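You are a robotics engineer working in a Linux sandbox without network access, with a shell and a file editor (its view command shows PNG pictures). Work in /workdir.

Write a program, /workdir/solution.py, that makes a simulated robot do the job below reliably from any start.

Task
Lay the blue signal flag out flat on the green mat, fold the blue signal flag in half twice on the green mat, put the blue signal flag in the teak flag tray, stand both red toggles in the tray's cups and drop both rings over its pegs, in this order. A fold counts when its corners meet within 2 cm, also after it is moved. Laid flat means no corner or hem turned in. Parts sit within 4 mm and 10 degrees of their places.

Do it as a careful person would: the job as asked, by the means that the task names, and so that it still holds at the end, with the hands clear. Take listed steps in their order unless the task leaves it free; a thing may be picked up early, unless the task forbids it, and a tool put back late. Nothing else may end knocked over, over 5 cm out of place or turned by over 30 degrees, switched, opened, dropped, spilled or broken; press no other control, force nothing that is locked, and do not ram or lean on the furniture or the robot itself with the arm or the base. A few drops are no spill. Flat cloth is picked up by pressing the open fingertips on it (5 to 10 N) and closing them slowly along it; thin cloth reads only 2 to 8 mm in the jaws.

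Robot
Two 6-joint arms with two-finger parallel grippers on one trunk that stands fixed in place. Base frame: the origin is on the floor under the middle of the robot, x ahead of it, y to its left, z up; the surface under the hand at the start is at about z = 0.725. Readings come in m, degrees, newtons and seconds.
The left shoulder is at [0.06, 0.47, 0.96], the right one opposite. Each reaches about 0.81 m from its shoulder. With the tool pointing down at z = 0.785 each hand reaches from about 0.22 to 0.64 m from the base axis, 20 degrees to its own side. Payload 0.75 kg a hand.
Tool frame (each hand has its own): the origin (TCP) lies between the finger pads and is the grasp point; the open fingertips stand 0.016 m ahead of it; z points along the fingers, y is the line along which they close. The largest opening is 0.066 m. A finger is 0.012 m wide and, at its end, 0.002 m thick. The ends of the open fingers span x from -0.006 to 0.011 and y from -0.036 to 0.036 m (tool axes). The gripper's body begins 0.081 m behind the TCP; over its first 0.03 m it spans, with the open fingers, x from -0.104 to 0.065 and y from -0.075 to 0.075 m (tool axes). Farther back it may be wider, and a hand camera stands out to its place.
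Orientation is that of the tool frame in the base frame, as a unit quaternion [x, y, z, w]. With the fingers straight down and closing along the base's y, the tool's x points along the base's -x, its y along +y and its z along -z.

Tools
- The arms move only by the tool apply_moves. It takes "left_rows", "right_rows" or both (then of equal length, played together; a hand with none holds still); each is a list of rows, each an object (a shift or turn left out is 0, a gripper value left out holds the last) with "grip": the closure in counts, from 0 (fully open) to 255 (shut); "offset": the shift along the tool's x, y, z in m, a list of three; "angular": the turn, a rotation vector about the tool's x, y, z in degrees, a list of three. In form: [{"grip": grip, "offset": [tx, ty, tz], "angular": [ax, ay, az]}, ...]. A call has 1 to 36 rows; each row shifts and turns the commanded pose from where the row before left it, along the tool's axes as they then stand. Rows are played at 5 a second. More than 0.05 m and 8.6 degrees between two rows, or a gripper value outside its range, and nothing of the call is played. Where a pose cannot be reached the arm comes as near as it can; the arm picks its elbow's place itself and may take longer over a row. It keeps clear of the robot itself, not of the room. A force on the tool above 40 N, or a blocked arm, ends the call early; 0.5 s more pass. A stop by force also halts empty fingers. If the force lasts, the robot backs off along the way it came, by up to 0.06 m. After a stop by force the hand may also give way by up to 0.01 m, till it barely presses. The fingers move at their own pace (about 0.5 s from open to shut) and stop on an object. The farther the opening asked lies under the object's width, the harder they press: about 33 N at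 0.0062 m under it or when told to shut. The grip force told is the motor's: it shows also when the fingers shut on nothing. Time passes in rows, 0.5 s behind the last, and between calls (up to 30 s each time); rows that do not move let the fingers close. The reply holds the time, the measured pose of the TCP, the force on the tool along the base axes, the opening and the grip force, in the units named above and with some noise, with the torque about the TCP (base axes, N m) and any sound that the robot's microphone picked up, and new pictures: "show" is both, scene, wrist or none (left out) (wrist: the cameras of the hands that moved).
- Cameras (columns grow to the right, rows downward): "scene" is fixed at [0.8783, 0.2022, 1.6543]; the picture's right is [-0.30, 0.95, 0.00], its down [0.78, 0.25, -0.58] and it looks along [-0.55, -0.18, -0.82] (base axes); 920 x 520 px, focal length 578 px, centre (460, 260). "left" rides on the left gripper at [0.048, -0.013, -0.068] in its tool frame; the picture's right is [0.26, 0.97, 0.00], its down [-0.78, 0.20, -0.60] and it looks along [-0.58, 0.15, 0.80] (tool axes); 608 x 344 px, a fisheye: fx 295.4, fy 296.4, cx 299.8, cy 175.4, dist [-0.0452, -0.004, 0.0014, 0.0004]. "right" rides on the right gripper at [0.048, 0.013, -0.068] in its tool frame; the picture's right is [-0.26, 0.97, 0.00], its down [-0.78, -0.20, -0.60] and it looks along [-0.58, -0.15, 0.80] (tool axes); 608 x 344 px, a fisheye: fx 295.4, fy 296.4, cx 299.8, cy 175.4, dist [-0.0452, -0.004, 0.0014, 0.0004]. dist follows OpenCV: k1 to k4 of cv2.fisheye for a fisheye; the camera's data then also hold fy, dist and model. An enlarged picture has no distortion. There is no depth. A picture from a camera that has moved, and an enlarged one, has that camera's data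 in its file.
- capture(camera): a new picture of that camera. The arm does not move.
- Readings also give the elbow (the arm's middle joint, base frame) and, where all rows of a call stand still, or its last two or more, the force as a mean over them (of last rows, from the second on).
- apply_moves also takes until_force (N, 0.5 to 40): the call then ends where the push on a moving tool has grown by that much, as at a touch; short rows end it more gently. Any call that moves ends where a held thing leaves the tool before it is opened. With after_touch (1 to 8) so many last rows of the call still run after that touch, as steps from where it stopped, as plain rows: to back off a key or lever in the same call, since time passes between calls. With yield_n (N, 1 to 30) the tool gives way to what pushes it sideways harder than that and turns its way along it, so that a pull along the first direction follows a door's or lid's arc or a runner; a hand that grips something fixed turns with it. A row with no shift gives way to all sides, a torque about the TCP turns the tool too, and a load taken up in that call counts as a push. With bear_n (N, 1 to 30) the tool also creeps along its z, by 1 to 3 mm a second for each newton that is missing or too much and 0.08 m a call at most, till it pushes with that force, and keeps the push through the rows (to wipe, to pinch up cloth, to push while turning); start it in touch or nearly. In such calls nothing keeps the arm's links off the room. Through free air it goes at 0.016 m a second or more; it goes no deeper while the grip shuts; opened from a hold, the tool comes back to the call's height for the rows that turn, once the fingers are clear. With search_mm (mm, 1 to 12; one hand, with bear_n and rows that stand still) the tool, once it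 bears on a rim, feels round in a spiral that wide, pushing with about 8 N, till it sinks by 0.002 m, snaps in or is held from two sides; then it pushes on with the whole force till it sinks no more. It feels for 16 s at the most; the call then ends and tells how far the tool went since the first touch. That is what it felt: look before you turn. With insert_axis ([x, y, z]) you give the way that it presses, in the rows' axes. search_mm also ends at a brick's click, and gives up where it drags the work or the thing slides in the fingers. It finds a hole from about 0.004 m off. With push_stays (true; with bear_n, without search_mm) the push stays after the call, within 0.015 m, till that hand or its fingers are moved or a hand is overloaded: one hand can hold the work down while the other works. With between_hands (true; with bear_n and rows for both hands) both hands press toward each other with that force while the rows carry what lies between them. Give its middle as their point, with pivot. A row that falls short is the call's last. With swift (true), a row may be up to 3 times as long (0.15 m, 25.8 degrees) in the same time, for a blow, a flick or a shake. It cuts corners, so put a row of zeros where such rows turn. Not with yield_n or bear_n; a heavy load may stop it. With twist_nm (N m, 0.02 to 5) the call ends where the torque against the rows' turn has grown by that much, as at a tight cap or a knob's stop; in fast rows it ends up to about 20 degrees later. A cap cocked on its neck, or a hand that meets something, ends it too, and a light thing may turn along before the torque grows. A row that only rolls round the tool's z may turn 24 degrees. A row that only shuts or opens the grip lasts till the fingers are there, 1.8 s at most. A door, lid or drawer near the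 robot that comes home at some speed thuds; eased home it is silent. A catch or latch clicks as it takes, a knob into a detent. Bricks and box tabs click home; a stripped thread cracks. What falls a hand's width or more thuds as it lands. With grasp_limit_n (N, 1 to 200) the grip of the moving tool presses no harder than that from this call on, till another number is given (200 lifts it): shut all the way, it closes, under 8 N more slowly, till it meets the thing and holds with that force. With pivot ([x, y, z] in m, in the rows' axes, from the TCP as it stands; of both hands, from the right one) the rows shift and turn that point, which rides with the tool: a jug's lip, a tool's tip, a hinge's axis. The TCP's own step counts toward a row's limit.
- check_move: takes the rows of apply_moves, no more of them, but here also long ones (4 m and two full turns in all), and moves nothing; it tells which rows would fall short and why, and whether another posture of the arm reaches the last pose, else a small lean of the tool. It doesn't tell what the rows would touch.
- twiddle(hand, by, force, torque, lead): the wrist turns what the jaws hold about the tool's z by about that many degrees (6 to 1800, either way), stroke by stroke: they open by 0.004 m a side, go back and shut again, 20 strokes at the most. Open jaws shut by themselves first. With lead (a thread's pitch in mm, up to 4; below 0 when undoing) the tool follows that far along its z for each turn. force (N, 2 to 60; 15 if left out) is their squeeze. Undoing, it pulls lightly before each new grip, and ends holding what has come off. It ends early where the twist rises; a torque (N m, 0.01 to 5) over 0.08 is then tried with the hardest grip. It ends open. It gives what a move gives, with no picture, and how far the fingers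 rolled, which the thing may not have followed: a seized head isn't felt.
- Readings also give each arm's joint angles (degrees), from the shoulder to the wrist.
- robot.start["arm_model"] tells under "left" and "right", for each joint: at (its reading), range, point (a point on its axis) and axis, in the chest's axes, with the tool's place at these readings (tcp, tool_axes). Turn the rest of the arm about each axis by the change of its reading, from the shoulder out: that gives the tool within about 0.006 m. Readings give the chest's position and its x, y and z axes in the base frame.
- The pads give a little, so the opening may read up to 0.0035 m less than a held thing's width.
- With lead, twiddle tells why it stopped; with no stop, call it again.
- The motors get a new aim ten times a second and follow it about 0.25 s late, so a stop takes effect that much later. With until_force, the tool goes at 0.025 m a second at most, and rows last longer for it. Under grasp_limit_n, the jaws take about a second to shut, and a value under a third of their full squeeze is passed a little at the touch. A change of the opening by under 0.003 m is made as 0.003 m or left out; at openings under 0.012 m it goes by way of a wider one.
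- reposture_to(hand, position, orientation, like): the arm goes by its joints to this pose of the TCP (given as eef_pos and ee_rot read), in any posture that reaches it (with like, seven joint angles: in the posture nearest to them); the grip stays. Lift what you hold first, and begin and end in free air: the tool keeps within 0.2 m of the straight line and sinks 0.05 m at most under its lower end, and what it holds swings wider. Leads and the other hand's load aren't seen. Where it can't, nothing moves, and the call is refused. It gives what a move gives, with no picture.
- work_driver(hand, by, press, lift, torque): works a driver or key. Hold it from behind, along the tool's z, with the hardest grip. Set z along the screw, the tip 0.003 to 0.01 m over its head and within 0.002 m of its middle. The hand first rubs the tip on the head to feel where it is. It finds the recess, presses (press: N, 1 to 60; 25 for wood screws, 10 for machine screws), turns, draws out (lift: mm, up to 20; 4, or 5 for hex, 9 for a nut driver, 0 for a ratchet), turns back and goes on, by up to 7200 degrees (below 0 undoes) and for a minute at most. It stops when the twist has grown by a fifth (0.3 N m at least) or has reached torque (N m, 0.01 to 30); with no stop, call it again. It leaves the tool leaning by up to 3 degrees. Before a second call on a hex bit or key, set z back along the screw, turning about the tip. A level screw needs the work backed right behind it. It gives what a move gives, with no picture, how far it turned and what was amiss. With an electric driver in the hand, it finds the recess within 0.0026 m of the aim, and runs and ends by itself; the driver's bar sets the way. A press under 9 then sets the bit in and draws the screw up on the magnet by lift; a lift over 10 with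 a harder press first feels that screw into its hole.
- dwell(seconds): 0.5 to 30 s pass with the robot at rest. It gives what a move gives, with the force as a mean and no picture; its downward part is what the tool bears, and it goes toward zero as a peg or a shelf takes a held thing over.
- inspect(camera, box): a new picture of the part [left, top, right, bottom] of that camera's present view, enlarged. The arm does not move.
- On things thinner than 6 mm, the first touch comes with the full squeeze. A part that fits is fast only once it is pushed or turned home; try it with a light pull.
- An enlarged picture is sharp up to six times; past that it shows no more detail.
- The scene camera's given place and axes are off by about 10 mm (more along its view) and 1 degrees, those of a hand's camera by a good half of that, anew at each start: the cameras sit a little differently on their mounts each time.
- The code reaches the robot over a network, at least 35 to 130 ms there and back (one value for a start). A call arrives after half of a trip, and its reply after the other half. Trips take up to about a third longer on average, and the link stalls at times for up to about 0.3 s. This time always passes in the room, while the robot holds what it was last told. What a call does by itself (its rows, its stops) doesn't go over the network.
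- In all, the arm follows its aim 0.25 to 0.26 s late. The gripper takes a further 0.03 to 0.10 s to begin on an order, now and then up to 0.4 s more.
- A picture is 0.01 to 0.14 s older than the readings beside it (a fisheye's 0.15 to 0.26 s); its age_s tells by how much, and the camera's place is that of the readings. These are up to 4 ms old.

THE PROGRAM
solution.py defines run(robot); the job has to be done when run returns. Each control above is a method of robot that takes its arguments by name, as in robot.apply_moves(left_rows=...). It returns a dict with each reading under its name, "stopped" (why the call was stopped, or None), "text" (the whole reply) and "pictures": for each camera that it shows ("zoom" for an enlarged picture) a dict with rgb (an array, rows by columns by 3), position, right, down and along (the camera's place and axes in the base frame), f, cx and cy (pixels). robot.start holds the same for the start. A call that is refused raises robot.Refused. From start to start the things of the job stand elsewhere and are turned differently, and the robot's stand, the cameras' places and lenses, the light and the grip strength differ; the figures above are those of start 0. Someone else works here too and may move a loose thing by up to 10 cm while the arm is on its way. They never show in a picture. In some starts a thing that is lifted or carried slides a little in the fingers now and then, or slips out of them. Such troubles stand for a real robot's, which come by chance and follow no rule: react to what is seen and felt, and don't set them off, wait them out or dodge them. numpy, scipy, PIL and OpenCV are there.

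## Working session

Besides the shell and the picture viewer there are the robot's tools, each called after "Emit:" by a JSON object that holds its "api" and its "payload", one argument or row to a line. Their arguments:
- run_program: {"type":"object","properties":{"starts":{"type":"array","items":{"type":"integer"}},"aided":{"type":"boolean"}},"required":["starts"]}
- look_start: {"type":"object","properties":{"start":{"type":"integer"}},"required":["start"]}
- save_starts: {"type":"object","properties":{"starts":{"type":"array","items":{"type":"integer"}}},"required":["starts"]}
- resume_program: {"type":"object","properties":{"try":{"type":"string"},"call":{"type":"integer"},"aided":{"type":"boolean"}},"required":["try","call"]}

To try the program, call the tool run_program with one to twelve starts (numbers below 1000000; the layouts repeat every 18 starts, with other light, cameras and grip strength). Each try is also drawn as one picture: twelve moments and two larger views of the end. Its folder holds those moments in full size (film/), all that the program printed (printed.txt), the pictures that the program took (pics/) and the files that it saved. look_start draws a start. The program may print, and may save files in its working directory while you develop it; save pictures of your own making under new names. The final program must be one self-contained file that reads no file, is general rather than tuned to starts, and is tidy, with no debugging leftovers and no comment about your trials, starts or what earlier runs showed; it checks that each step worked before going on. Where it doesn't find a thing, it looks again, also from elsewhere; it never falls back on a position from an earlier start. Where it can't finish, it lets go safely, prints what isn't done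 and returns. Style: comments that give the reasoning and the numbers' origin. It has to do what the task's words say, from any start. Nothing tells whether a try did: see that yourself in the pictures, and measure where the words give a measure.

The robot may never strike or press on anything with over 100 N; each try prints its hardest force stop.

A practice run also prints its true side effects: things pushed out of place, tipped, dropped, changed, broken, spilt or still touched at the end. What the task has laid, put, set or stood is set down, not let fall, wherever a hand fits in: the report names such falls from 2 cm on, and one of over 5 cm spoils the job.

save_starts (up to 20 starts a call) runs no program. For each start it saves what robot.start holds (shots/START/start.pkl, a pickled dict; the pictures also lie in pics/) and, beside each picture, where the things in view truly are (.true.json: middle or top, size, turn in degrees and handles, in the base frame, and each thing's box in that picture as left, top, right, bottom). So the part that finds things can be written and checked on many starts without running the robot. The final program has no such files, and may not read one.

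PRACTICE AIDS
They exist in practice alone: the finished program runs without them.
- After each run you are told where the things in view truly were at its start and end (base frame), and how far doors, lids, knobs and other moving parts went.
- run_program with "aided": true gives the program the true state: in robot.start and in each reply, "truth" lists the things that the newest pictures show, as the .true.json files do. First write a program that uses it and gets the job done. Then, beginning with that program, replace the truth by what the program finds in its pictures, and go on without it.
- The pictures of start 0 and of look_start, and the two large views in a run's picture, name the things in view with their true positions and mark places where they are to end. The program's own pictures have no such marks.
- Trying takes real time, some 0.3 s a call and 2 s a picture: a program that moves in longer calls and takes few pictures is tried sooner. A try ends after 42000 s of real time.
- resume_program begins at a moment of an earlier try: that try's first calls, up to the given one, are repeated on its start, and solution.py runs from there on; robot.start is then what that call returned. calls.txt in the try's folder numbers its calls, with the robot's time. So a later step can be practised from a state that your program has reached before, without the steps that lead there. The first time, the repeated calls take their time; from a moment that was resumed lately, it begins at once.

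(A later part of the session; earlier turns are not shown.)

```bash
cd /workdir; cat src/00_head.py src/10_geom.py src/20_arm.py
```

```text
"""Spread and fold the signal flag, stow it in the tray, then stow toggles and rings."""
import itertools

import cv2
import numpy as np
from scipy import ndimage
from scipy.optimize import least_squares
from scipy.spatial.transform import Rotation

TABLE = 0.725                      # height of the table top, from the job sheet
MAT = np.array([0.38, 0.46])       # the green mat, measured: depth and width
TIP = 0.016                        # the fingertips stand this far ahead of the TCP
JAW = 0.066                        # largest opening
UP = np.array([0.0, 0.0, 1.0])


class Trouble(Exception):
    """A step did not work and the program has no further way to try it."""
# ---------------------------------------------------------------- geometry

def unit(v):
    v = np.asarray(v, float)
    return v / (np.linalg.norm(v, axis=-1, keepdims=True) + 1e-12)


def turn(rotvec):
    return cv2.Rodrigues(np.asarray(rotvec, float))[0]


def rotvec(R):
    return Rotation.from_matrix(R).as_rotvec()


def frame(R, p):
    T = np.eye(4)
    T[:3, :3], T[:3, 3] = R, p
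    return T


def inverse(T):
    return frame(T[:3, :3].T, -T[:3, :3].T @ T[:3, 3])


def apply(T, points):
    return np.asarray(points, float) @ T[:3, :3].T + T[:3, 3]


def nudge(six):
    """A small rigid motion: rotation vector, then shift."""
    return frame(turn(six[:3]), six[3:])


def shifted(T, shift):
    return frame(T[:3, :3], T[:3, 3] + shift)


def lifted(poses, height):
    return {arm: shifted(T, UP * height) for arm, T in poses.items()}


def between(A, B, s):
    """The pose a share s of the way from A to B."""
    R = A[:3, :3] @ turn(s * rotvec(A[:3, :3].T @ B[:3, :3]))
    return frame(R, (1 - s) * A[:3, 3] + s * B[:3, 3])


def heading(degrees):
    a = np.radians(degrees)
    return np.array([np.cos(a), np.sin(a), 0.0])


def bearing(v):
    return np.degrees(np.arctan2(v[1], v[0]))


def wrapped(degrees, period=360.0):
    return (degrees + period / 2) % period - period / 2


def first_good(values, good):
    """The first of the values that is good, or else the last."""
    return next((v for v in values if good(v)), values[-1])


def at(xy, z):
    return np.array([xy[0], xy[1], z], float)


def attitude(yaw, lean=0.0, roll=0.0):
    """Tool axes for fingers that point down and lean toward the bearing yaw.

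    The jaws close square to that bearing, and the hand camera looks along it.
    """
    fingers_down = np.diag([-1.0, 1.0, -1.0])
    return Rotation.from_euler("ZYX", [yaw, -lean, roll], degrees=True).as_matrix() @ fingers_down


def lean_of(R):
    """By how many degrees the fingers point off the plumb line."""
    return np.degrees(np.arctan2(np.hypot(*R[:2, 2]), -R[2, 2]))


def tips_at(point, R):
    """The tool pose that puts the middle of the fingertips on a point."""
    return frame(R, np.asarray(point, float) - TIP * R[:, 2])


def tips_of(T):
    return T[:3, 3] + TIP * T[:3, 2]


# ---------------------------------------------------------------- pictures

class View:
    """A picture with its lens and the camera's calibrated pose."""

    def __init__(self, picture, owner, joints=None):
        self.rgb = (np.asarray(picture["rgb"]) * owner.balance).astype(np.float32)
        self.focal = np.array([picture["f"], picture.get("fy", picture["f"])])
        self.centre = np.array([picture["cx"], picture["cy"]]) - 0.5
        self.dist = picture["dist"] if picture.get("model") == "fisheye" else None
        u, _, v = np.linalg.svd(np.array([picture[k] for k in ("right", "down", "along")]).T)
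        self.told = frame(u @ v, picture["position"])
        self.owner, self.joints = owner, joints
        self.place()

    def place(self):
        self.pose = self.owner.camera_pose(self.told, self.joints)
        self.eye = self.pose[:3, 3]

    def _bend(self, angle):
        return 1 + sum(k * angle ** (2 * i + 2) for i, k in enumerate(self.dist))

    def own_rays(self, pixels):
        xy = (np.asarray(pixels, float) - self.centre) / self.focal
        if self.dist is None:
            return unit(np.concatenate([xy, np.ones_like(xy[..., :1])], -1))
        angle = bent = np.linalg.norm(xy, axis=-1, keepdims=True)
        for _ in range(8):
            angle = bent / self._bend(angle)
        return np.concatenate([unit(xy) * np.sin(angle), np.cos(angle)], -1)

    def rays(self, pixels):
        return self.own_rays(pixels) @ self.pose[:3, :3].T

    def on_level(self, pixels, z):
        d = self.rays(pixels)
        return self.eye + d * (z - self.eye[2]) / np.minimum(d[..., 2:], -1e-3)

    def pixels(self, points):
        c = apply(inverse(self.pose), points)
        if self.dist is None:
            return c[..., :2] / np.maximum(c[..., 2:], 1e-3) * self.focal + self.centre
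        angle = np.arctan2(np.linalg.norm(c[..., :2], axis=-1, keepdims=True), c[..., 2:])
        return unit(c[..., :2]) * angle * self._bend(angle) * self.focal + self.centre

    def shows(self, points, margin=0):
        p = self.pixels(points)
        size = np.array(self.rgb.shape[1::-1])
        return np.all((p >= margin) & (p <= size - 1 - margin), axis=-1)


class Plan:
    """A picture redrawn as seen from straight above, on the level z."""

    def __init__(self, view, middle, half, z, step=0.001):
        self.step, self.z = step, z
        self.origin = np.asarray(middle[:2], float) - half
        n = np.round(2 * np.broadcast_to(half, 2) / step).astype(int) + 1
        grid = np.stack(np.meshgrid(np.arange(n[0]), np.arange(n[1])), -1)
        self.points = self.world(grid)
        p = view.pixels(self.points).astype(np.float32)
        self.rgb = cv2.remap(view.rgb, p[..., 0], p[..., 1], cv2.INTER_LINEAR)

    def world(self, cells):
        xy = np.asarray(cells, float) * self.step + self.origin
        return np.concatenate([xy, np.full_like(xy[..., :1], self.z)], -1)

    def cells(self, points):
        return (np.asarray(points, float)[..., :2] - self.origin) / self.step


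def sample(image, pixels):
    """Bilinear values of an image at pixel positions."""
    where = [pixels[..., 1], pixels[..., 0]]
    if image.ndim == 2:
        return ndimage.map_coordinates(image, where, order=1, mode="nearest")
    return np.stack([sample(image[..., k], pixels) for k in range(image.shape[2])], -1)


def smooth(rgb, sigma=1.0):
    return cv2.GaussianBlur(rgb.astype(np.float32), (0, 0), sigma)


def edges(grey, least):
    """Sub-pixel edge points of a smooth image, with normals toward the brighter side."""
    gx, gy = cv2.Sobel(grey, cv2.CV_32F, 1, 0) / 8, cv2.Sobel(grey, cv2.CV_32F, 0, 1) / 8
    slope = np.hypot(gx, gy)
    v, u = np.nonzero(slope > least)
    p, n, here = np.c_[u, v].astype(float), unit(np.c_[gx[v, u], gy[v, u]]), slope[v, u]
    a, b = sample(slope, p - n), sample(slope, p + n)
    crest = (here >= a) & (here > b)
    p += n * (0.5 * (a - b) / np.minimum(a + b - 2 * here, -1e-6))[:, None]
    return p[crest], n[crest]


def blobs(mask, least=1):
    """The connected parts of a mask with at least so many pixels, largest first."""
    _, labels, stats, _ = cv2.connectedComponentsWithStats(mask.astype(np.uint8))
    area = stats[:, cv2.CC_STAT_AREA]
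    return [labels == i for i in np.argsort(-area) if i > 0 and area[i] >= least]


def disc(radius):
    return cv2.getStructuringElement(cv2.MORPH_ELLIPSE, (2 * radius + 1, 2 * radius + 1))


def opened(mask, radius):
    return cv2.morphologyEx(mask.astype(np.uint8), cv2.MORPH_OPEN, disc(radius)) > 0


def closed(mask, radius):
    return cv2.morphologyEx(mask.astype(np.uint8), cv2.MORPH_CLOSE, disc(radius)) > 0


def channels(rgb):
    return np.moveaxis(np.asarray(rgb, np.float32) + 1, -1, 0)


# Colours are told by ratios of the channels, which hold under any brightness.
def is_green(rgb):
    r, g, b = channels(rgb)
    return (g > 1.15 * r) & (g > 1.08 * b) & (g > 30)


def is_blue(rgb):
    r, g, b = channels(rgb)
    return (b > 1.9 * r) & (b > 1.5 * g) & (b > 40)


def is_white(rgb):
    """White cloth takes on a little of the colour of the mat or the tray under it."""
    r, g, b = channels(rgb)
    return (b > 0.72 * r) & (b < 1.25 * r) & (r > 0.93 * g) & (g > 0.4 * np.percentile(g, 99))


def is_red(rgb):
    r, g, b = channels(rgb)
    return (r > 2.0 * g) & (r > 1.8 * b) & (g < 1.45 * b + 6) & (r > 50)


def is_wood(rgb):
    r, g, b = channels(rgb)
    return (r > 1.12 * g) & (g > 1.17 * b) & (r > 1.45 * b) & (r > 35)
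# ---------------------------------------------------------------- arms and cameras

HAND = 0.2      # from the wrist's centre to the TCP, as in the arm model
# How far each joint trails its command through friction, measured in free air.
STICTION = np.radians([0.2, 1.0, 0.5, 0.25, 0.42, 0.35])
# The torque per radian of lead, from how far the hand gives under a known push.
STIFFNESS = np.array([200.0, 200.0, 170.0, 30.0, 45.0, 30.0])


class SceneCamera:
    name = "scene"

    def __init__(self):
        self.mount, self.balance = np.zeros(6), np.ones(3)

    def camera_pose(self, told, joints):
        return told @ nudge(self.mount)


class Arm:
    """One arm: its kinematics, its calibration and the pose last commanded.

    The readings come from the motors, so the true pose is that of joints which
    stand off by small constant angles. All callers work in true poses.
    """

    def __init__(self, name, start):
        self.name, self.side = name, 1 if name == "left" else -1
        model = start["arm_model"][name]
        self.real = [j for j, axis in enumerate(model["axis"]) if np.any(axis)]
        chest = frame(np.array(start["chest axes"]).T, start["chest position"])
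        self.axes = unit(np.array(model["axis"])[self.real] @ chest[:3, :3].T)
        self.points = apply(chest, np.array(model["point"])[self.real])
        self.zero = np.radians(model["at"])[self.real]
        self.limits = np.radians(model["range"])[self.real]
        u, _, v = np.linalg.svd(np.array(model["tool_axes"]).T)
        self.home = chest @ frame(u @ v, model["tcp"])
        self.shoulder = self.points[1]
        self.offsets, self.mount, self.balance = np.zeros(6), np.zeros(6), np.ones(3)
        self.joints = self.zero
        self.read(start)
        self.command, self.grip, self.push = self.joints, 0.0, np.zeros(3)

    def read(self, reply):
        def get(key):
            return reply[f"{self.name}_{key}"]
        self.told = frame(Rotation.from_quat(get("ee_rot")).as_matrix(), get("eef_pos"))
        # The pose is read more finely than the joint angles, so these are refined from it.
        self.joints = self.solve(self.told, np.radians(get("joint angles"))[self.real])[0]
        self.width, self.force = get("grip_width"), np.array(get("ft_force"))

    def chain(self, q):
        """Tool pose, joint axes and a point on each axis at the joint angles q."""
        T, axes, points = np.eye(4), [], []
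        for axis, point, angle in zip(self.axes, self.points, q - self.zero):
            axes.append(T[:3, :3] @ axis)
            points.append(T[:3, :3] @ point + T[:3, 3])
            R = turn(axis * angle)
            T = T @ frame(R, point - R @ point)
        return T @ self.home, np.array(axes), np.array(points)

    def solve(self, goal, q=None):
        """Joint angles for a tool pose by damped Newton steps, and whether they reach it."""
        q = np.array(self.joints if q is None else q)
        for _ in range(60):
            T, axes, points = self.chain(q)
            # The hand's length weighs turns against shifts.
            miss = np.r_[goal[:3, 3] - T[:3, 3], HAND * rotvec(goal[:3, :3] @ T[:3, :3].T)]
            if np.linalg.norm(miss) < 5e-5:
                return q, True
            J = np.c_[np.cross(axes, T[:3, 3] - points), HAND * axes].T
            step = np.linalg.solve(J.T @ J + 1e-5 * np.eye(6), J.T @ miss)
            q = np.clip(q + step * min(1, 0.3 / np.abs(step).max()), *self.limits.T)
        return q, False

    def posture(self, goal):
        """The usual joint angles (elbow up, wrist bent down) for a pose, or None."""
        azimuth = self.outward(goal[:3, 3] - HAND * goal[:3, 2])
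        roll = wrapped(bearing(goal[:3, 1]) - 90 - azimuth)
        for guess in (roll, roll - 360 * np.sign(roll)):
            q, reached = self.solve(goal, np.radians([-self.side * azimuth, 20, 100, 0, 60,
                                                      self.side * np.clip(guess, -170, 170)]))
            if reached and q[4] > 0:
                return q
        return None

    def error(self, q):
        """What turns a pose as read at the joint angles q into the true one."""
        return self.chain(q + self.offsets)[0] @ inverse(self.chain(q)[0])

    def camera_pose(self, told, joints):
        return self.error(joints) @ told @ nudge(self.mount)

    @property
    def pose(self):
        return self.chain(self.joints + self.offsets)[0]

    def outward(self, point):
        return bearing(np.asarray(point)[:2] - self.shoulder[:2])

    def stretch(self, goal):
        """Distance from shoulder to wrist; the arm is straight at 0.606 m."""
        return np.linalg.norm(goal[:3, 3] - HAND * goal[:3, 2] - self.shoulder)

    def line(self, goals, counts):
        """Joint angles (as read) along straight lines through true poses."""
        q, last, track = self.joints + self.offsets, self.pose, []
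        for goal, n in zip(goals, counts):
            for i in range(n):
                q = self.solve(between(last, goal, (i + 1) / n), q)[0]
                track.append(q - self.offsets)
            dbg('reach', self, goal, q)
            last = goal
        return track

    def bend(self, q, force):
        """The lead of each joint that makes the fingertips push with this force."""
        T, axes, points = self.chain(q)
        return np.cross(axes, tips_of(T) - points) @ force / STIFFNESS

    def commands(self, track, push):
        """Joint commands for a track: each joint is led by as much as friction holds it back.

        The push of the fingertips changes to the new one over the first rows.
        """
        lead = self.command - self.joints - self.bend(self.joints, self.push)
        last, out = self.joints, []
        for i, q in enumerate(track):
            lead = np.clip(lead + 6 * (q - last), -STICTION, STICTION)
            share = min(1, (i + 1) / min(len(track), 3))
            out.append(q + lead + self.bend(q, self.push + share * (push - self.push)))
            last = q
        self.push = push
        return out

    def reckon(self, track):
        """Correct the command, which the robot does not report, after a move in free air.

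        Pressing and stops shift it, but a joint that has just moved trails it by its stiction.
        """
        first = max(len(track) - 4, 0)
        asked, went = track[-1] - track[first], self.joints - track[first]
        moving = (np.abs(asked) > 1.5 * STICTION) | (first == 0) & (went * np.sign(asked) > 0.002)
        lead = np.clip(self.command - self.joints, -STICTION, STICTION)
        self.command = self.joints + np.where(moving, np.sign(asked) * STICTION, lead)


class Rig:
    """Both arms and the three cameras behind the robot's calls."""

    def __init__(self, robot):
        self.robot = robot
        self.left, self.right = self.arms = [Arm(n, robot.start) for n in ("left", "right")]
        self.scene = SceneCamera()
        self.reply = robot.start

    def other(self, arm):
        return self.right if arm is self.left else self.left

    def look(self, camera, box=None):
        if box is None:
            picture = self.robot.capture(camera=camera.name)["pictures"][camera.name]
        else:
            box = [int(round(b)) for b in box]
            picture = self.robot.inspect(camera=camera.name, box=box)["pictures"]["zoom"]
        return View(picture, camera, getattr(camera, "joints", None))

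    def play(self, commands, grips=None, **options):
        """Send each arm through its list of joint commands, one row each."""
        rows = {arm: [] for arm in commands}
        for k in range(len(next(iter(commands.values())))):
            ends = {arm: (arm.chain(arm.command)[0], arm.chain(c[k])[0]) for arm, c in commands.items()}
            # A row may shift by 0.05 m and turn by 8.6 degrees; swift ones by three times that.
            scale = 3 if options.get("swift") else 1
            n = max(count_rows(A, B, 0.049 * scale, 0.148 * scale) for A, B in ends.values())
            for arm, (A, B) in ends.items():
                arm.command = commands[arm][k]
                for i in range(n):
                    step = inverse(between(A, B, i / n)) @ between(A, B, (i + 1) / n)
                    rows[arm].append({"offset": step[:3, 3].round(6).tolist(),
                                      "angular": np.degrees(rotvec(step[:3, :3])).round(4).tolist()})
                    if grips and arm in grips:
                        arm.grip = rows[arm][-1]["grip"] = float(np.clip(grips[arm][k], 0, 255))
        for first in range(0, len(rows[arm]), 36):
            part = {a.name + "_rows": r[first:first + 36] for a, r in rows.items()}
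            self.reply = self.robot.apply_moves(**part, **options)
            for arm in self.arms:
                arm.read(self.reply)
            if self.reply["stopped"]:
                dbg('log', 'STOP', self.reply['t'], self.reply['stopped'][:70])
                for arm in commands:
                    arm.command = arm.joints
                break
        return self.reply

    def run(self, tracks, rest=0, free=True, jaws=None, push=None, **options):
        """Follow joint tracks, while the jaws go evenly to the given openings."""
        count = len(next(iter(tracks.values())))
        grips = {arm: np.linspace(arm.grip, 255 * (1 - width / JAW), count + 1)[1:]
                 for arm, width in (jaws or {}).items()}
        commands = {arm: arm.commands(track, push[arm] if push else np.zeros(3))
                    for arm, track in tracks.items()}
        starts = {arm: arm.joints for arm in tracks}
        reply = self.play({arm: c + c[-1:] * rest for arm, c in commands.items()},
                          {arm: np.r_[g, [g[-1]] * rest] for arm, g in grips.items()}, **options)
        if free and not push and not reply["stopped"] and "bear_n" not in options:
            for arm, track in tracks.items():
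                arm.reckon([starts[arm]] + track)
        return reply

    def move(self, paths, speed=0.15, **options):
        """Move on straight lines through true poses, the arms in step; speed is in m/s."""
        paths = {arm: p if isinstance(p, list) else [p] for arm, p in paths.items()}
        counts = np.max([[count_rows(A, B, speed / 5, 0.13) for A, B in zip([arm.pose] + p, p)]
                         for arm, p in paths.items()], axis=0)
        return self.run({arm: arm.line(p, counts) for arm, p in paths.items()}, **options)

    def travel(self, goals, height=0.08, **options):
        """Go up till all of each hand is so far above the table, across, and down to the goals."""
        def raised(T):
            lowest = min(apply(T, BODY_POINTS)[:, 2].min(), tips_of(T)[2] - 0.033 * abs(T[2, 1]))
            return shifted(T, UP * max(0.0, TABLE + height - lowest))
        ways = {arm: [arm.pose, raised(arm.pose), raised(goal), goal] for arm, goal in goals.items()}
        postures = {arm: arm.posture(way[2]) for arm, way in ways.items()}
        if any(q is None for q in postures.values()):
            raise Trouble("a place is out of reach")
        tracks = {arm: [arm.joints] for arm in goals}
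        for leg in range(3):
            count = max(count_rows(way[leg], way[leg + 1], 0.046, 0.135) for way in ways.values())
            if all(np.allclose(way[leg], way[leg + 1], atol=0.004) for way in ways.values()) and leg != 1:
                continue
            for arm, way in ways.items():
                q = first = tracks[arm][-1] + arm.offsets
                for share in np.arange(1, count + 1) / count:
                    T = between(way[leg], way[leg + 1], share)
                    if leg == 1:
                        # The joints choose the way round, so that none of them meets its stop.
                        q = first + share * (postures[arm] - first)
                        T[:3, :3] = arm.chain(q)[0][:3, :3]
                        T[0, 3] += max(0.0, 0.015 - platform_gap(T))
                    q = arm.solve(T, q)[0]
                    tracks[arm].append(q - arm.offsets)
        return self.run({arm: track[1:] for arm, track in tracks.items()}, **options)

    def peer(self, goals, height=0.08, **options):
        """Travel to these poses and return what each hand's camera sees there."""
        # The pictures are up to 0.26 s old, so the hands rest a moment first.
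        reply = self.travel(goals, height, rest=2, show="wrist", **options)
        return {arm: View(reply["pictures"][arm.name], arm, arm.joints) for arm in goals}

    def close_up(self, camera, view, points):
        """An enlarged picture round these points; view is the camera's present whole picture."""
        pixels, size = view.pixels(np.array(points)), np.array(view.rgb.shape[1::-1])
        low, high = np.clip(pixels.min(0), 0, size - 50), np.clip(pixels.max(0), 50, size)
        return self.look(camera, np.r_[low, np.maximum(high, low + 50)])

    def overhead(self, middle, half):
        """The scene camera's enlarged picture of the table so far round this middle."""
        whole = View(self.robot.start["pictures"]["scene"], self.scene)
        low, high = at(middle, TABLE) - at(half, 0), at(middle, TABLE) + at(half, 0)
        return self.close_up(self.scene, whole, box_corners(low, high))

    def home_in(self, goals, heights, force=10.0):
        """Come down over the goals by these heights; tells whether the way was free.

        Each step makes up for the last one's miss. Joints that keep turning one way
        are not held up by their stiction, so three steps mostly end within 1 mm;
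        if the hand is still too high, the last one is made again.
        """
        for step, height in enumerate(list(heights) + [heights[-1]] * 2):
            if step >= len(heights) and all(arm.pose[2, 3] < T[2, 3] + height + 0.0025 for arm, T in goals.items()):
                break
            reply = self.move(lifted(goals, height), 0.07)
            if reply["stopped"] or any(arm.force[2] > force for arm in goals):
                return False
        return True

    def hold(self, arms, rows, jaws=None, **options):
        """Stand still for so many rows, while the jaws go to the given openings."""
        grips = {arm: np.linspace(arm.grip, 255 * (1 - width / JAW), rows + 1)[1:]
                 for arm, width in (jaws or {}).items()}
        return self.play({arm: [arm.command] * rows for arm in arms}, grips, **options)


def count_rows(A, B, shift, twist):
    """How many rows lead from one pose to another within these steps."""
    return int(np.ceil(max(np.linalg.norm(B[:3, 3] - A[:3, 3]) / shift,
                           np.linalg.norm(rotvec(A[:3, :3].T @ B[:3, :3])) / twist, 1)))
```

```bash
cd /workdir; cat src/25_clear.py src/40_touch.py src/50_tray.py src/60_flag.py src/90_run.py
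```

```text
# ---------------------------------------------------------------- reach and clearance

REACH = 0.588                          # the longest stretch of an arm that still leaves it nimble
PLATFORM = np.array([0.18, 0.835])     # front and top of the robot's own platform, as pictured
# The hand as boxes (low corner, high corner) in tool axes, measured in pictures:
# rail, body and wrist, stalk, the box on it, and the camera.
HAND_BOXES = np.array([
    [[-0.028, -0.076, -0.100], [0.028, 0.076, -0.074]],
    [[-0.030, -0.028, -0.225], [0.030, 0.028, -0.074]],
    [[-0.070, -0.020, -0.140], [-0.030, 0.020, -0.100]],
    [[-0.110, -0.026, -0.138], [-0.064, 0.026, -0.094]],
    [[0.028, -0.026, -0.094], [0.063, 0.026, -0.066]]])
BODY_POINTS = np.array([low + share * (high - low) for low, high in HAND_BOXES
                        for share in itertools.product(np.linspace(0, 1, 4), repeat=3)])


def platform_gap(T):
    p = apply(T, BODY_POINTS)
    return np.maximum(p[:, 0] - PLATFORM[0], p[:, 2] - PLATFORM[1]).min()


def hand_gap(A, B):
    """The least distance between the bodies of two hands."""
    def one_way(T):
        p = apply(T, BODY_POINTS)[:, None]
        out = np.maximum(HAND_BOXES[:, 0] - p, p - HAND_BOXES[:, 1])
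        return np.linalg.norm(np.maximum(out, 0), axis=-1).min()
    return min(one_way(inverse(A) @ B), one_way(inverse(B) @ A))
# ---------------------------------------------------------------- handling cloth

def tilted(R, way, degrees):
    """Tool axes turned so that the top of the hand leans the given way."""
    return turn(np.cross(UP, way) * np.radians(degrees)) @ R


def leaning(arm, points, yaw, least=0):
    """Tool axes that lean toward the bearing yaw just enough for the fingertips to reach the points."""
    return attitude(yaw, first_good(range(least, 38, 2), lambda lean: all(
        arm.stretch(tips_at(point, attitude(yaw, lean))) < REACH - 0.005 for point in points)))


def rolled(T, angle):
    """The pose with the line between its fingertips so many radians off level."""
    axis = unit(np.cross(T[:3, 1], UP))
    return tips_at(tips_of(T), turn(axis * (angle - np.arcsin(T[2, 1]))) @ T[:3, :3])


def resting(T):
    """The pose raised so that the lowest edge of leaning fingertips is where their middle was."""
    return shifted(T, -UP * min(x * T[2, 0] for x in (-0.0035, 0.0085)))


def press(rig, goals, force, openings, clear):
    """Set the fingertips down on their goals, aiming from so far above, and bear on them."""
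    goals = {arm: resting(T) for arm, T in goals.items()}
    rig.move(lifted(goals, clear + 0.02), 0.2, jaws=openings)
    rig.home_in(goals, (clear + 0.008, clear))
    rig.move(lifted(goals, 0.0005), 0.04, free=False)
    bear(rig, list(goals), force)


def bear(rig, arms, force):
    """Push straight down until each hand feels this force."""
    asked = {arm: force for arm in arms}
    for _ in range(4):
        rig.run({arm: [arm.joints] * 2 for arm in arms}, rest=1,
                push={arm: -UP * f for arm, f in asked.items()})
        # On the way down the joints' friction adds about 2 N to the reading.
        felt = {arm: arm.force[2] - 2.0 for arm in arms}
        if all(-0.2 < f / force - 1 < 0.7 for f in felt.values()):
            return
        asked = {arm: np.clip(asked[arm] + 0.5 * (force - felt[arm]), 0.6 * force, 1.6 * force)
                 for arm in arms}


def let_up(rig, arms):
    """Take the push off first, so that the fingertips rise without plucking at the cloth."""
    rig.run({arm: [arm.joints] * 2 for arm in arms}, push={arm: -UP for arm in arms})
    rig.move({arm: [shifted(arm.pose, UP * h) for h in (0.004, 0.008, 0.035)] for arm in arms}, 0.1)


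def levelling(arm, slope):
    """The command that gives the line between the fingertips this slope, by the wrist alone."""
    T, axes, _ = arm.chain(arm.joints + arm.offsets)
    step = np.linalg.solve(axes[3:].T, (slope - np.arcsin(T[2, 1])) * unit(np.cross(T[:3, 1], UP)))
    lead = step + STICTION[3:] * np.clip(step / 0.003, -1, 1)
    return np.r_[arm.command[:3], (arm.joints + arm.bend(arm.joints, arm.push))[3:] + lead]


def stroke(rig, goals, force, stages):
    """Slide the bearing fingertips through stages of openings; each stage lists those of its rows.

    Half a degree of slope would lift one fingertip off the cloth, so it is
    corrected between the stages.
    """
    slopes = {arm: np.arcsin(T[2, 1]) for arm, T in goals.items()}
    for stage in zip(*(stages[arm] for arm in goals)):
        for _ in range(3):
            reply = rig.play({arm: [levelling(arm, slopes[arm])] * len(stage[0]) for arm in goals},
                             {arm: 255 * (1 - np.array(w) / JAW) for arm, w in zip(goals, stage)})
            dbg('stroke', rig, goals, slopes)
            if not reply["stopped"]:
                break
            # Cloth that creeps under the pads can read as a slip, which ends the call and the push.
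            for arm in goals:
                arm.push = np.zeros(3)
            stage = [w[-1:] for w in stage]
            bear(rig, list(goals), force)


def closing(wide, narrow):
    """The stages for a slow stroke of the jaws; they take no smaller steps than 3 mm."""
    widths = np.linspace(wide, narrow, int((wide - narrow) / 0.0032) + 1)[1:]
    return [[wide]] + np.array_split(widths, min(4, len(widths) // 2))


def pinch(rig, goals, force, opening):
    """Shut the bearing fingers slowly; a ridge of cloth rises between them."""
    # The gripper takes no small steps at all under 12 mm.
    stroke(rig, goals, force, {arm: closing(opening, 0.013) + [[0, 0, 0]] for arm in goals})


def has_cloth(arms):
    """Empty jaws read no opening at all, a ridge of this cloth 1.5 mm and more."""
    return all(arm.width > 0.0006 for arm in arms)


def dipped(T, way, dip, opening):
    """The pose with the fingertip on the given side lower than the other one by dip."""
    return rolled(T, -dip / opening * np.sign(T[:3, 1] @ way))


def drag(rig, goals, force):
    """Slide the bearing fingertips to new places; the cloth goes with them."""
    def to_go(arm):
        return (tips_of(goals[arm]) - tips_of(arm.pose)) * [1, 1, 0]
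    # The cloth's friction on the mat is about half of the push.
    ways = {arm: to_go(arm) / (np.linalg.norm(to_go(arm)) + 0.004) for arm in goals}
    if rig.move({arm: tips_at(tips_of(arm.pose) + to_go(arm) - 0.01 * ways[arm], T[:3, :3])
                 for arm, T in goals.items()}, 0.05,
                push={arm: force * (0.5 * ways[arm] - UP) for arm in goals})["stopped"]:
        return
    dbg('aim', rig, goals)
    # The soft arms run on or lag by some millimetres, so the rest of the way is measured.
    steps = {arm: arm.solve(shifted(arm.pose, to_go(arm)), arm.joints + arm.offsets)[0]
             - arm.offsets - arm.joints for arm in goals}
    rig.play({arm: [arm.command + share * steps[arm] for share in (0.5, 1)] for arm in goals})
    dbg('aim', rig, goals)
# ---------------------------------------------------------------- moving the tray

def resting_place(arm):
    """Out of the other hand's way and out of the scene camera's view of the mat."""
    return tips_at([0.29, arm.side * 0.36, TABLE + 0.16], attitude(0, 0))


def retire(rig, arms):
    away = {arm: resting_place(arm) for arm in arms
            if np.linalg.norm((arm.pose - resting_place(arm))[:3, 3]) > 0.02}
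    if away:
        rig.travel(away)


def lookout(arm, target, distance, yaw, lean=0.0):
    """The pose from which the hand camera sees the target just clear of the fingertips."""
    sight = unit([-0.30, arm.side * 0.12, 0.95])
    for tilt in range(0, 40, 3):
        R = tilted(attitude(yaw, lean), -heading(arm.outward(target)), tilt)
        T = frame(R, target - R @ (sight * distance + [0.048, -arm.side * 0.013, -0.068]))
        if arm.stretch(T) < REACH - 0.02:
            break
    return T


class TrayKeeper:
    """Knows where the tray is, slides it aside for the work and brings it back afterwards."""

    def __init__(self, rig):
        self.rig, self.tray = rig, None
        self.moved = np.zeros(3)       # by the robot; what others do to it is theirs to answer for

    def find(self, closely=True):
        """Look for the tray afresh, and refine what the scene camera shows by the right hand's."""
        rig, arm = self.rig, self.rig.right
        scene = rig.look(rig.scene)
        tray = rough_tray(scene) or self.tray
        if tray is None or closely:
            places = [(0.4, -0.33), (0.4, -0.45)] if tray is None else [tray.world([-0.03, 0, 0])] * 2
            for place, yaw in zip(places, (0, 60)):
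                view = rig.peer({arm: lookout(arm, at(place, TABLE), 0.3, yaw, -5)}, jaws={arm: JAW})[arm]
                dbg('keep', rig, 'tray', view)
                guesses = filter(None, (tray, self.tray, rough_tray(view)))
                found = next(filter(None, (guess.seen(views) for guess in guesses
                                           for views in ([scene, view], [view]))), None)
                if found:
                    break
            else:
                raise Trouble("the tray is not to be found")
            tray = found
        self.tray = tray
        dbg('tray', rig, tray)
        return tray

    def slide(self, change):
        """Take the tray by its right wall and change its place (x, y, turn) by so much."""
        rig, arm = self.rig, self.rig.right
        for _ in range(3):
            before = self.tray
            grasps = [tips_at(tray.world([0.02, -0.122, 0.016]), attitude(tray.yaw))
                      for tray in (before, Tray(before.place + change))]
            rig.travel({arm: shifted(grasps[0], UP * 0.03)}, jaws={arm: 0.03})
            rig.move({arm: grasps[0]}, 0.06)
            rig.hold([arm], 3, jaws={arm: 0})
            dbg('arm', rig, 'wall', arm)
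            # The wall is 6 mm thick.
            if arm.width > 0.002:
                rig.move({arm: grasps[1]}, 0.07)
            dbg('arm', rig, 'slid', arm)
            rig.hold([arm], 2, jaws={arm: 0.024})
            self.tray = Tray(before.place + change)
            done = self.find().place - before.place
            self.moved, change = self.moved + done, change - done
            if np.linalg.norm(change[:2]) < 0.018 and abs(change[2]) < np.radians(12):
                return
        raise Trouble("the tray does not slide as it should")

    def make_room(self, near, right):
        """Clear the flag's place, given by its near and right hems, and the way to the pegs."""
        corners = self.tray.world(Tray.BODY)
        rim = np.linspace(corners[:, None], corners[None], 12).reshape(-1, 3)
        # Beside the near corners the tilted right hand needs 75 mm, elsewhere 30 mm do.
        gaps = np.where(rim[:, 0] < near + 0.13, 0.075, 0.03)
        aside = min(0.0, np.min(right - gaps - rim[:, 1]))
        # Over a peg the hand camera has to stay 25 mm clear of the robot's platform.
        sockets = self.tray.world(np.vstack([Tray.CUPS, Tray.PEGS]))
        ahead = max(0.0, PLATFORM[0] + 0.088 - sockets[:, 0].min())
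        if np.hypot(ahead, aside) > 0.008:
            self.slide(np.array([ahead, aside - 0.005 * (aside < 0), 0.0]))

    def put_back(self):
        if np.linalg.norm(self.moved[:2]) > 0.025 or abs(self.moved[2]) > np.radians(15):
            self.find()
            self.slide(-self.moved)
# ---------------------------------------------------------------- spreading the flag

AHEAD, LEFT = np.array([1.0, 0.0, 0.0]), np.array([0.0, 1.0, 0.0])


def choose_place(rig, mat):
    """Where to spread the flag, as (near hem, middle line): on the mat and clear of the board."""
    things = wooden_things(rig.look(rig.scene))
    board = [part[:, 1].min() for part in things if part[:, 1].min() > mat.place[1]]
    clutter = min(board, default=mat.place[1] + MAT[1] / 2) - 0.012
    room = (MAT[1] - FLAG[1]) / 2 - 0.012
    # Both hands reach best near the robot's middle line, but one of them has to reach the flag's middle.
    best = 0.03 if mat.place[1] > 0.02 else -0.03
    middle = min(np.clip(best, mat.place[1] - room, mat.place[1] + room), clutter - FLAG[1] / 2)
    return np.array([mat.place[0] - FLAG[0] / 2 + 0.005, max(middle, mat.place[1] - room)])


def flat_corners(place):
    return corners_from([at(place + [FLAG[0] / 2, 0] + way[:2] * FLAG / 2, TABLE) for way in DIAGONALS])


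def view_sides(rig, corners):
    """Each hand's picture of its side of the flag."""
    hems = {rig.left: (corners[0], corners[3]), rig.right: (corners[1], corners[2])}

    def poses(apart):
        return {arm: lookout(arm, (a.spot(0.02, 0.05) + b.spot(0, 0.05)) / 2 + apart * arm.side * LEFT,
                             0.28, -arm.side * 100) for arm, (a, b) in hems.items()}
    # Over a flag that is bunched up, the two hands would meet.
    apart = first_good(np.arange(0, 0.16, 0.01), lambda apart: hand_gap(*poses(apart).values()) > 0.03)
    return rig.peer(poses(apart), jaws={arm: JAW for arm in hems})


def shortfalls(corners):
    """How much shorter than the flag's own its left, near, right and far hems measure."""
    points = np.array([corner.point for corner in corners])
    return np.tile(FLAG, 2) - np.linalg.norm(points - np.roll(points, 1, 0), axis=1)


class Survey:
    """The flag as the hands see it from both sides; its corners are None if they do not."""

    def __init__(self, rig, mat, expected):
        views, sides = view_sides(rig, expected), [rig.left, rig.right, rig.right, rig.left]
        dbg('keep', rig, 'sides', *views.values())
        middle = np.mean([corner.point for corner in expected], axis=0)
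        self.borders = {arm: Border(view, middle + LEFT * arm.side * 0.13, np.array([0.24, 0.16]), 0.001, mat)
                        for arm, view in views.items()}
        tips = [self.borders[arm].extreme(way) for arm, way in zip(sides, DIAGONALS)]
        self.corners, self.flat = None, False
        if any(tip is None for tip in tips):
            return
        self.corners = corners_from(tips)
        self.width = sum(border.extreme(arm.side * LEFT)[1] * arm.side for arm, border in self.borders.items())
        # The far left tip curls up and so seems to lie 6 mm farther off than it does.
        self.short = shortfalls(self.corners) + [0.006, 0, 0.002, 0]
        exact = [corner.seen(views[arm], 0.04, (0.14, 0.08)) for corner, arm in zip(self.corners, sides)]
        dbg('corners', rig, 'outer', self.corners)
        dbg('corners', rig, 'exact', exact)
        # A corner that is turned in would leave a gap; one that only curls up moves 12 mm at most.
        whole = all(corner is None or np.linalg.norm(tip - corner.point) < 0.016
                    for tip, corner in zip(tips, exact))
        exact = corners_from([tip if corner is None else corner.point for tip, corner in zip(tips, exact)])
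        # The old pleats leave waves that take up some 15 mm of the width even when it is drawn taut.
        across = np.abs(shortfalls(exact)[1::2])
        dbg('log', 'short', mm(self.short), mm(across), whole, 'width', mm(self.width))
        if whole and self.short[::2].max() < 0.011 and across.max() < 0.026 and across.sum() < 0.04:
            self.corners, self.flat = exact, True


def spread(rig, survey, place, station):
    """Press on both side hems and draw them to where they belong.

    The station counts from the near corners, or back from the far ones if it is negative.
    """
    force, goals, hems, ends = 6.0, {}, {}, {}
    pair = survey.corners[:2] if station > 0 else survey.corners[:1:-1]
    # On the left the fingers have to stay on the white strip, clear of the pleats.
    for arm, corner, inset in zip(rig.arms, pair, (0.015, 0.022)):
        out = arm.side * np.sign(station) * np.cross(UP, corner.along)
        first, second = (corner.spot(abs(station) + s * JAW, 0) for s in (-0.5, 0.5))
        first, second = (p + out * survey.borders[arm].bulge(p, out) for p in (first, second))
        hems[arm] = (first + second) / 2, arm.side * np.sign(station) * unit(np.cross(UP, second - first))
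        spot = hems[arm][0] - inset * hems[arm][1]
        goals[arm] = tips_at(spot, leaning(arm, [spot + UP * 0.05], bearing(-hems[arm][1]), 15))
    rig.travel(lifted(goals, 0.05), 0.05)
    press(rig, goals, force, {arm: JAW for arm in goals}, 0.008)
    for arm, (hem, out) in hems.items():
        # Taut cloth would rise in a ridge between the hands, so each leaves 5 mm of slack.
        y = place[1] + arm.side * (FLAG[1] / 2 - 0.005 - (hem - tips_of(arm.pose)) @ out)
        end = at([place[0] + 0.004 + station % FLAG[0], y], TABLE)
        ends[arm] = tips_at(end, leaning(arm, [end], -arm.side * 90, 15))
    drag(rig, ends, force)
    let_up(rig, rig.arms)


def draw_out(rig, survey, place, arm):
    """Pull a ruck out of this arm's side: the other hand takes the near hem, this one the far hem."""
    force, other = 6.0, rig.other(arm)
    near, far = survey.corners[::3] if arm is rig.left else survey.corners[1:3]
    # The other hand reaches 0.16 m across the robot's middle line.
    inset = max(0.04, arm.side * near.point[1] - 0.16)
    own, opposite = survey.short[::2] if arm is rig.left else survey.short[2::-2]
    gain = own + (opposite - own) * inset / FLAG[1] - 0.003
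    back = np.clip(near.point[0] - place[0], 0, gain)
    spots = {other: near.spot(0.025, inset), arm: far.spot(0.03, inset)}
    ways = {other: -back * near.along, arm: (gain - back) * near.along}
    goals = {a: tips_at(p, leaning(a, [p + UP * 0.05, p + ways[a]], a.outward(p), 6)) for a, p in spots.items()}
    # The hands go there and back in turn, for their ways cross.
    for a in (arm, other):
        rig.travel({a: shifted(goals[a], UP * 0.05)}, 0.05, jaws={a: 0.02})
    press(rig, goals, force, {a: 0.02 for a in goals}, 0.008)
    drag(rig, {a: shifted(a.pose, ways[a]) for a in goals}, force)
    let_up(rig, rig.arms)
    retire(rig, [other])


def lay_flat(rig, mat, place):
    """Bring the flag to lie flat at the place, and return its corners."""
    expected, target = None, place + [FLAG[0] / 2, 0]
    for _ in range(9):
        if expected is None:
            retire(rig, rig.arms)
            expected = rough_flag(rig, mat) or flat_corners(place)
        survey = Survey(rig, mat, expected)
        dbg('state', rig, f'flat={survey.flat}', [])
        if survey.corners is None:
            expected = None
            continue
        middle = np.mean([corner.point for corner in survey.corners], axis=0)[:2]
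        if survey.flat and np.abs(middle - target).max() < 0.025:
            return survey.corners
        left, near, right, far = survey.short
        if survey.width < FLAG[1] - 0.06 or survey.flat:
            # The white strip shows widest a little short of the middle.
            spread(rig, survey, place, 0.135)
        elif 0.011 < max(left, right) < 0.06 and max(near, far) < 0.04:
            # On a side that is shorter still, the two hands would meet.
            draw_out(rig, survey, place, rig.left if left > right else rig.right)
        else:
            # The end is taken that is drawn in most, from the sides or toward the middle.
            spread(rig, survey, place, 0.07 if near - far + 2 * (middle[0] - target[0]) > 0 else -0.07)
        expected = flat_corners(place)
    raise Trouble("the flag does not lie flat")
# ---------------------------------------------------------------- the job

STEPS = ["lay the flag flat and fold it twice", "put the flag in the tray", "stand the toggles in the cups",
         "drop the rings over the pegs", "slide the tray back to its place"]


def job(rig):
    """Do the steps in their order; yields after each one that has been seen to hold."""
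    mat, keeper = calibrate(rig), TrayKeeper(rig)
    dbg('calibrated', rig, mat)
    mover, places = PartMover(rig, keeper), [(Toggle, Tray.CUPS), (Ring, Tray.PEGS)]
    middle = fold_flag(rig, mat, keeper)
    yield
    stow_flag(rig, keeper, middle)
    dbg('shape', rig, 'STOWED')
    yield
    for kind, sockets in places:
        mover.stow(kind, sockets)
        yield
    keeper.put_back()
    # The parts are looked at once more after that ride, and put right if need be.
    for kind, sockets in places:
        mover.stow(kind, sockets)
    keeper.put_back()
    dbg('shape', rig, 'END')
    yield


def let_go_safely(rig):
    """Lower whatever a hand still holds until it touches, open, and take both hands clear."""
    for arm in rig.arms:
        if arm.grip > 250 and arm.width > 0.0006:
            down = at(tips_of(arm.pose), TABLE + 0.003) - tips_of(arm.pose)
            rig.move({arm: shifted(arm.pose, down)}, 0.05, free=False, until_force=8)
            rig.hold([arm], 2, jaws={arm: min(arm.width + 0.012, JAW)})
    retire(rig, rig.arms)


def run(robot):
    rig, undone = Rig(robot), list(STEPS)
    try:
        for _ in job(rig):
            undone.pop(0)
    except (Trouble, robot.Refused) as trouble:
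        print(f"Stopped: {trouble}.")
    print("Not done: " + "; ".join(undone) + "." if undone else "All done.")
    let_go_safely(rig)
```

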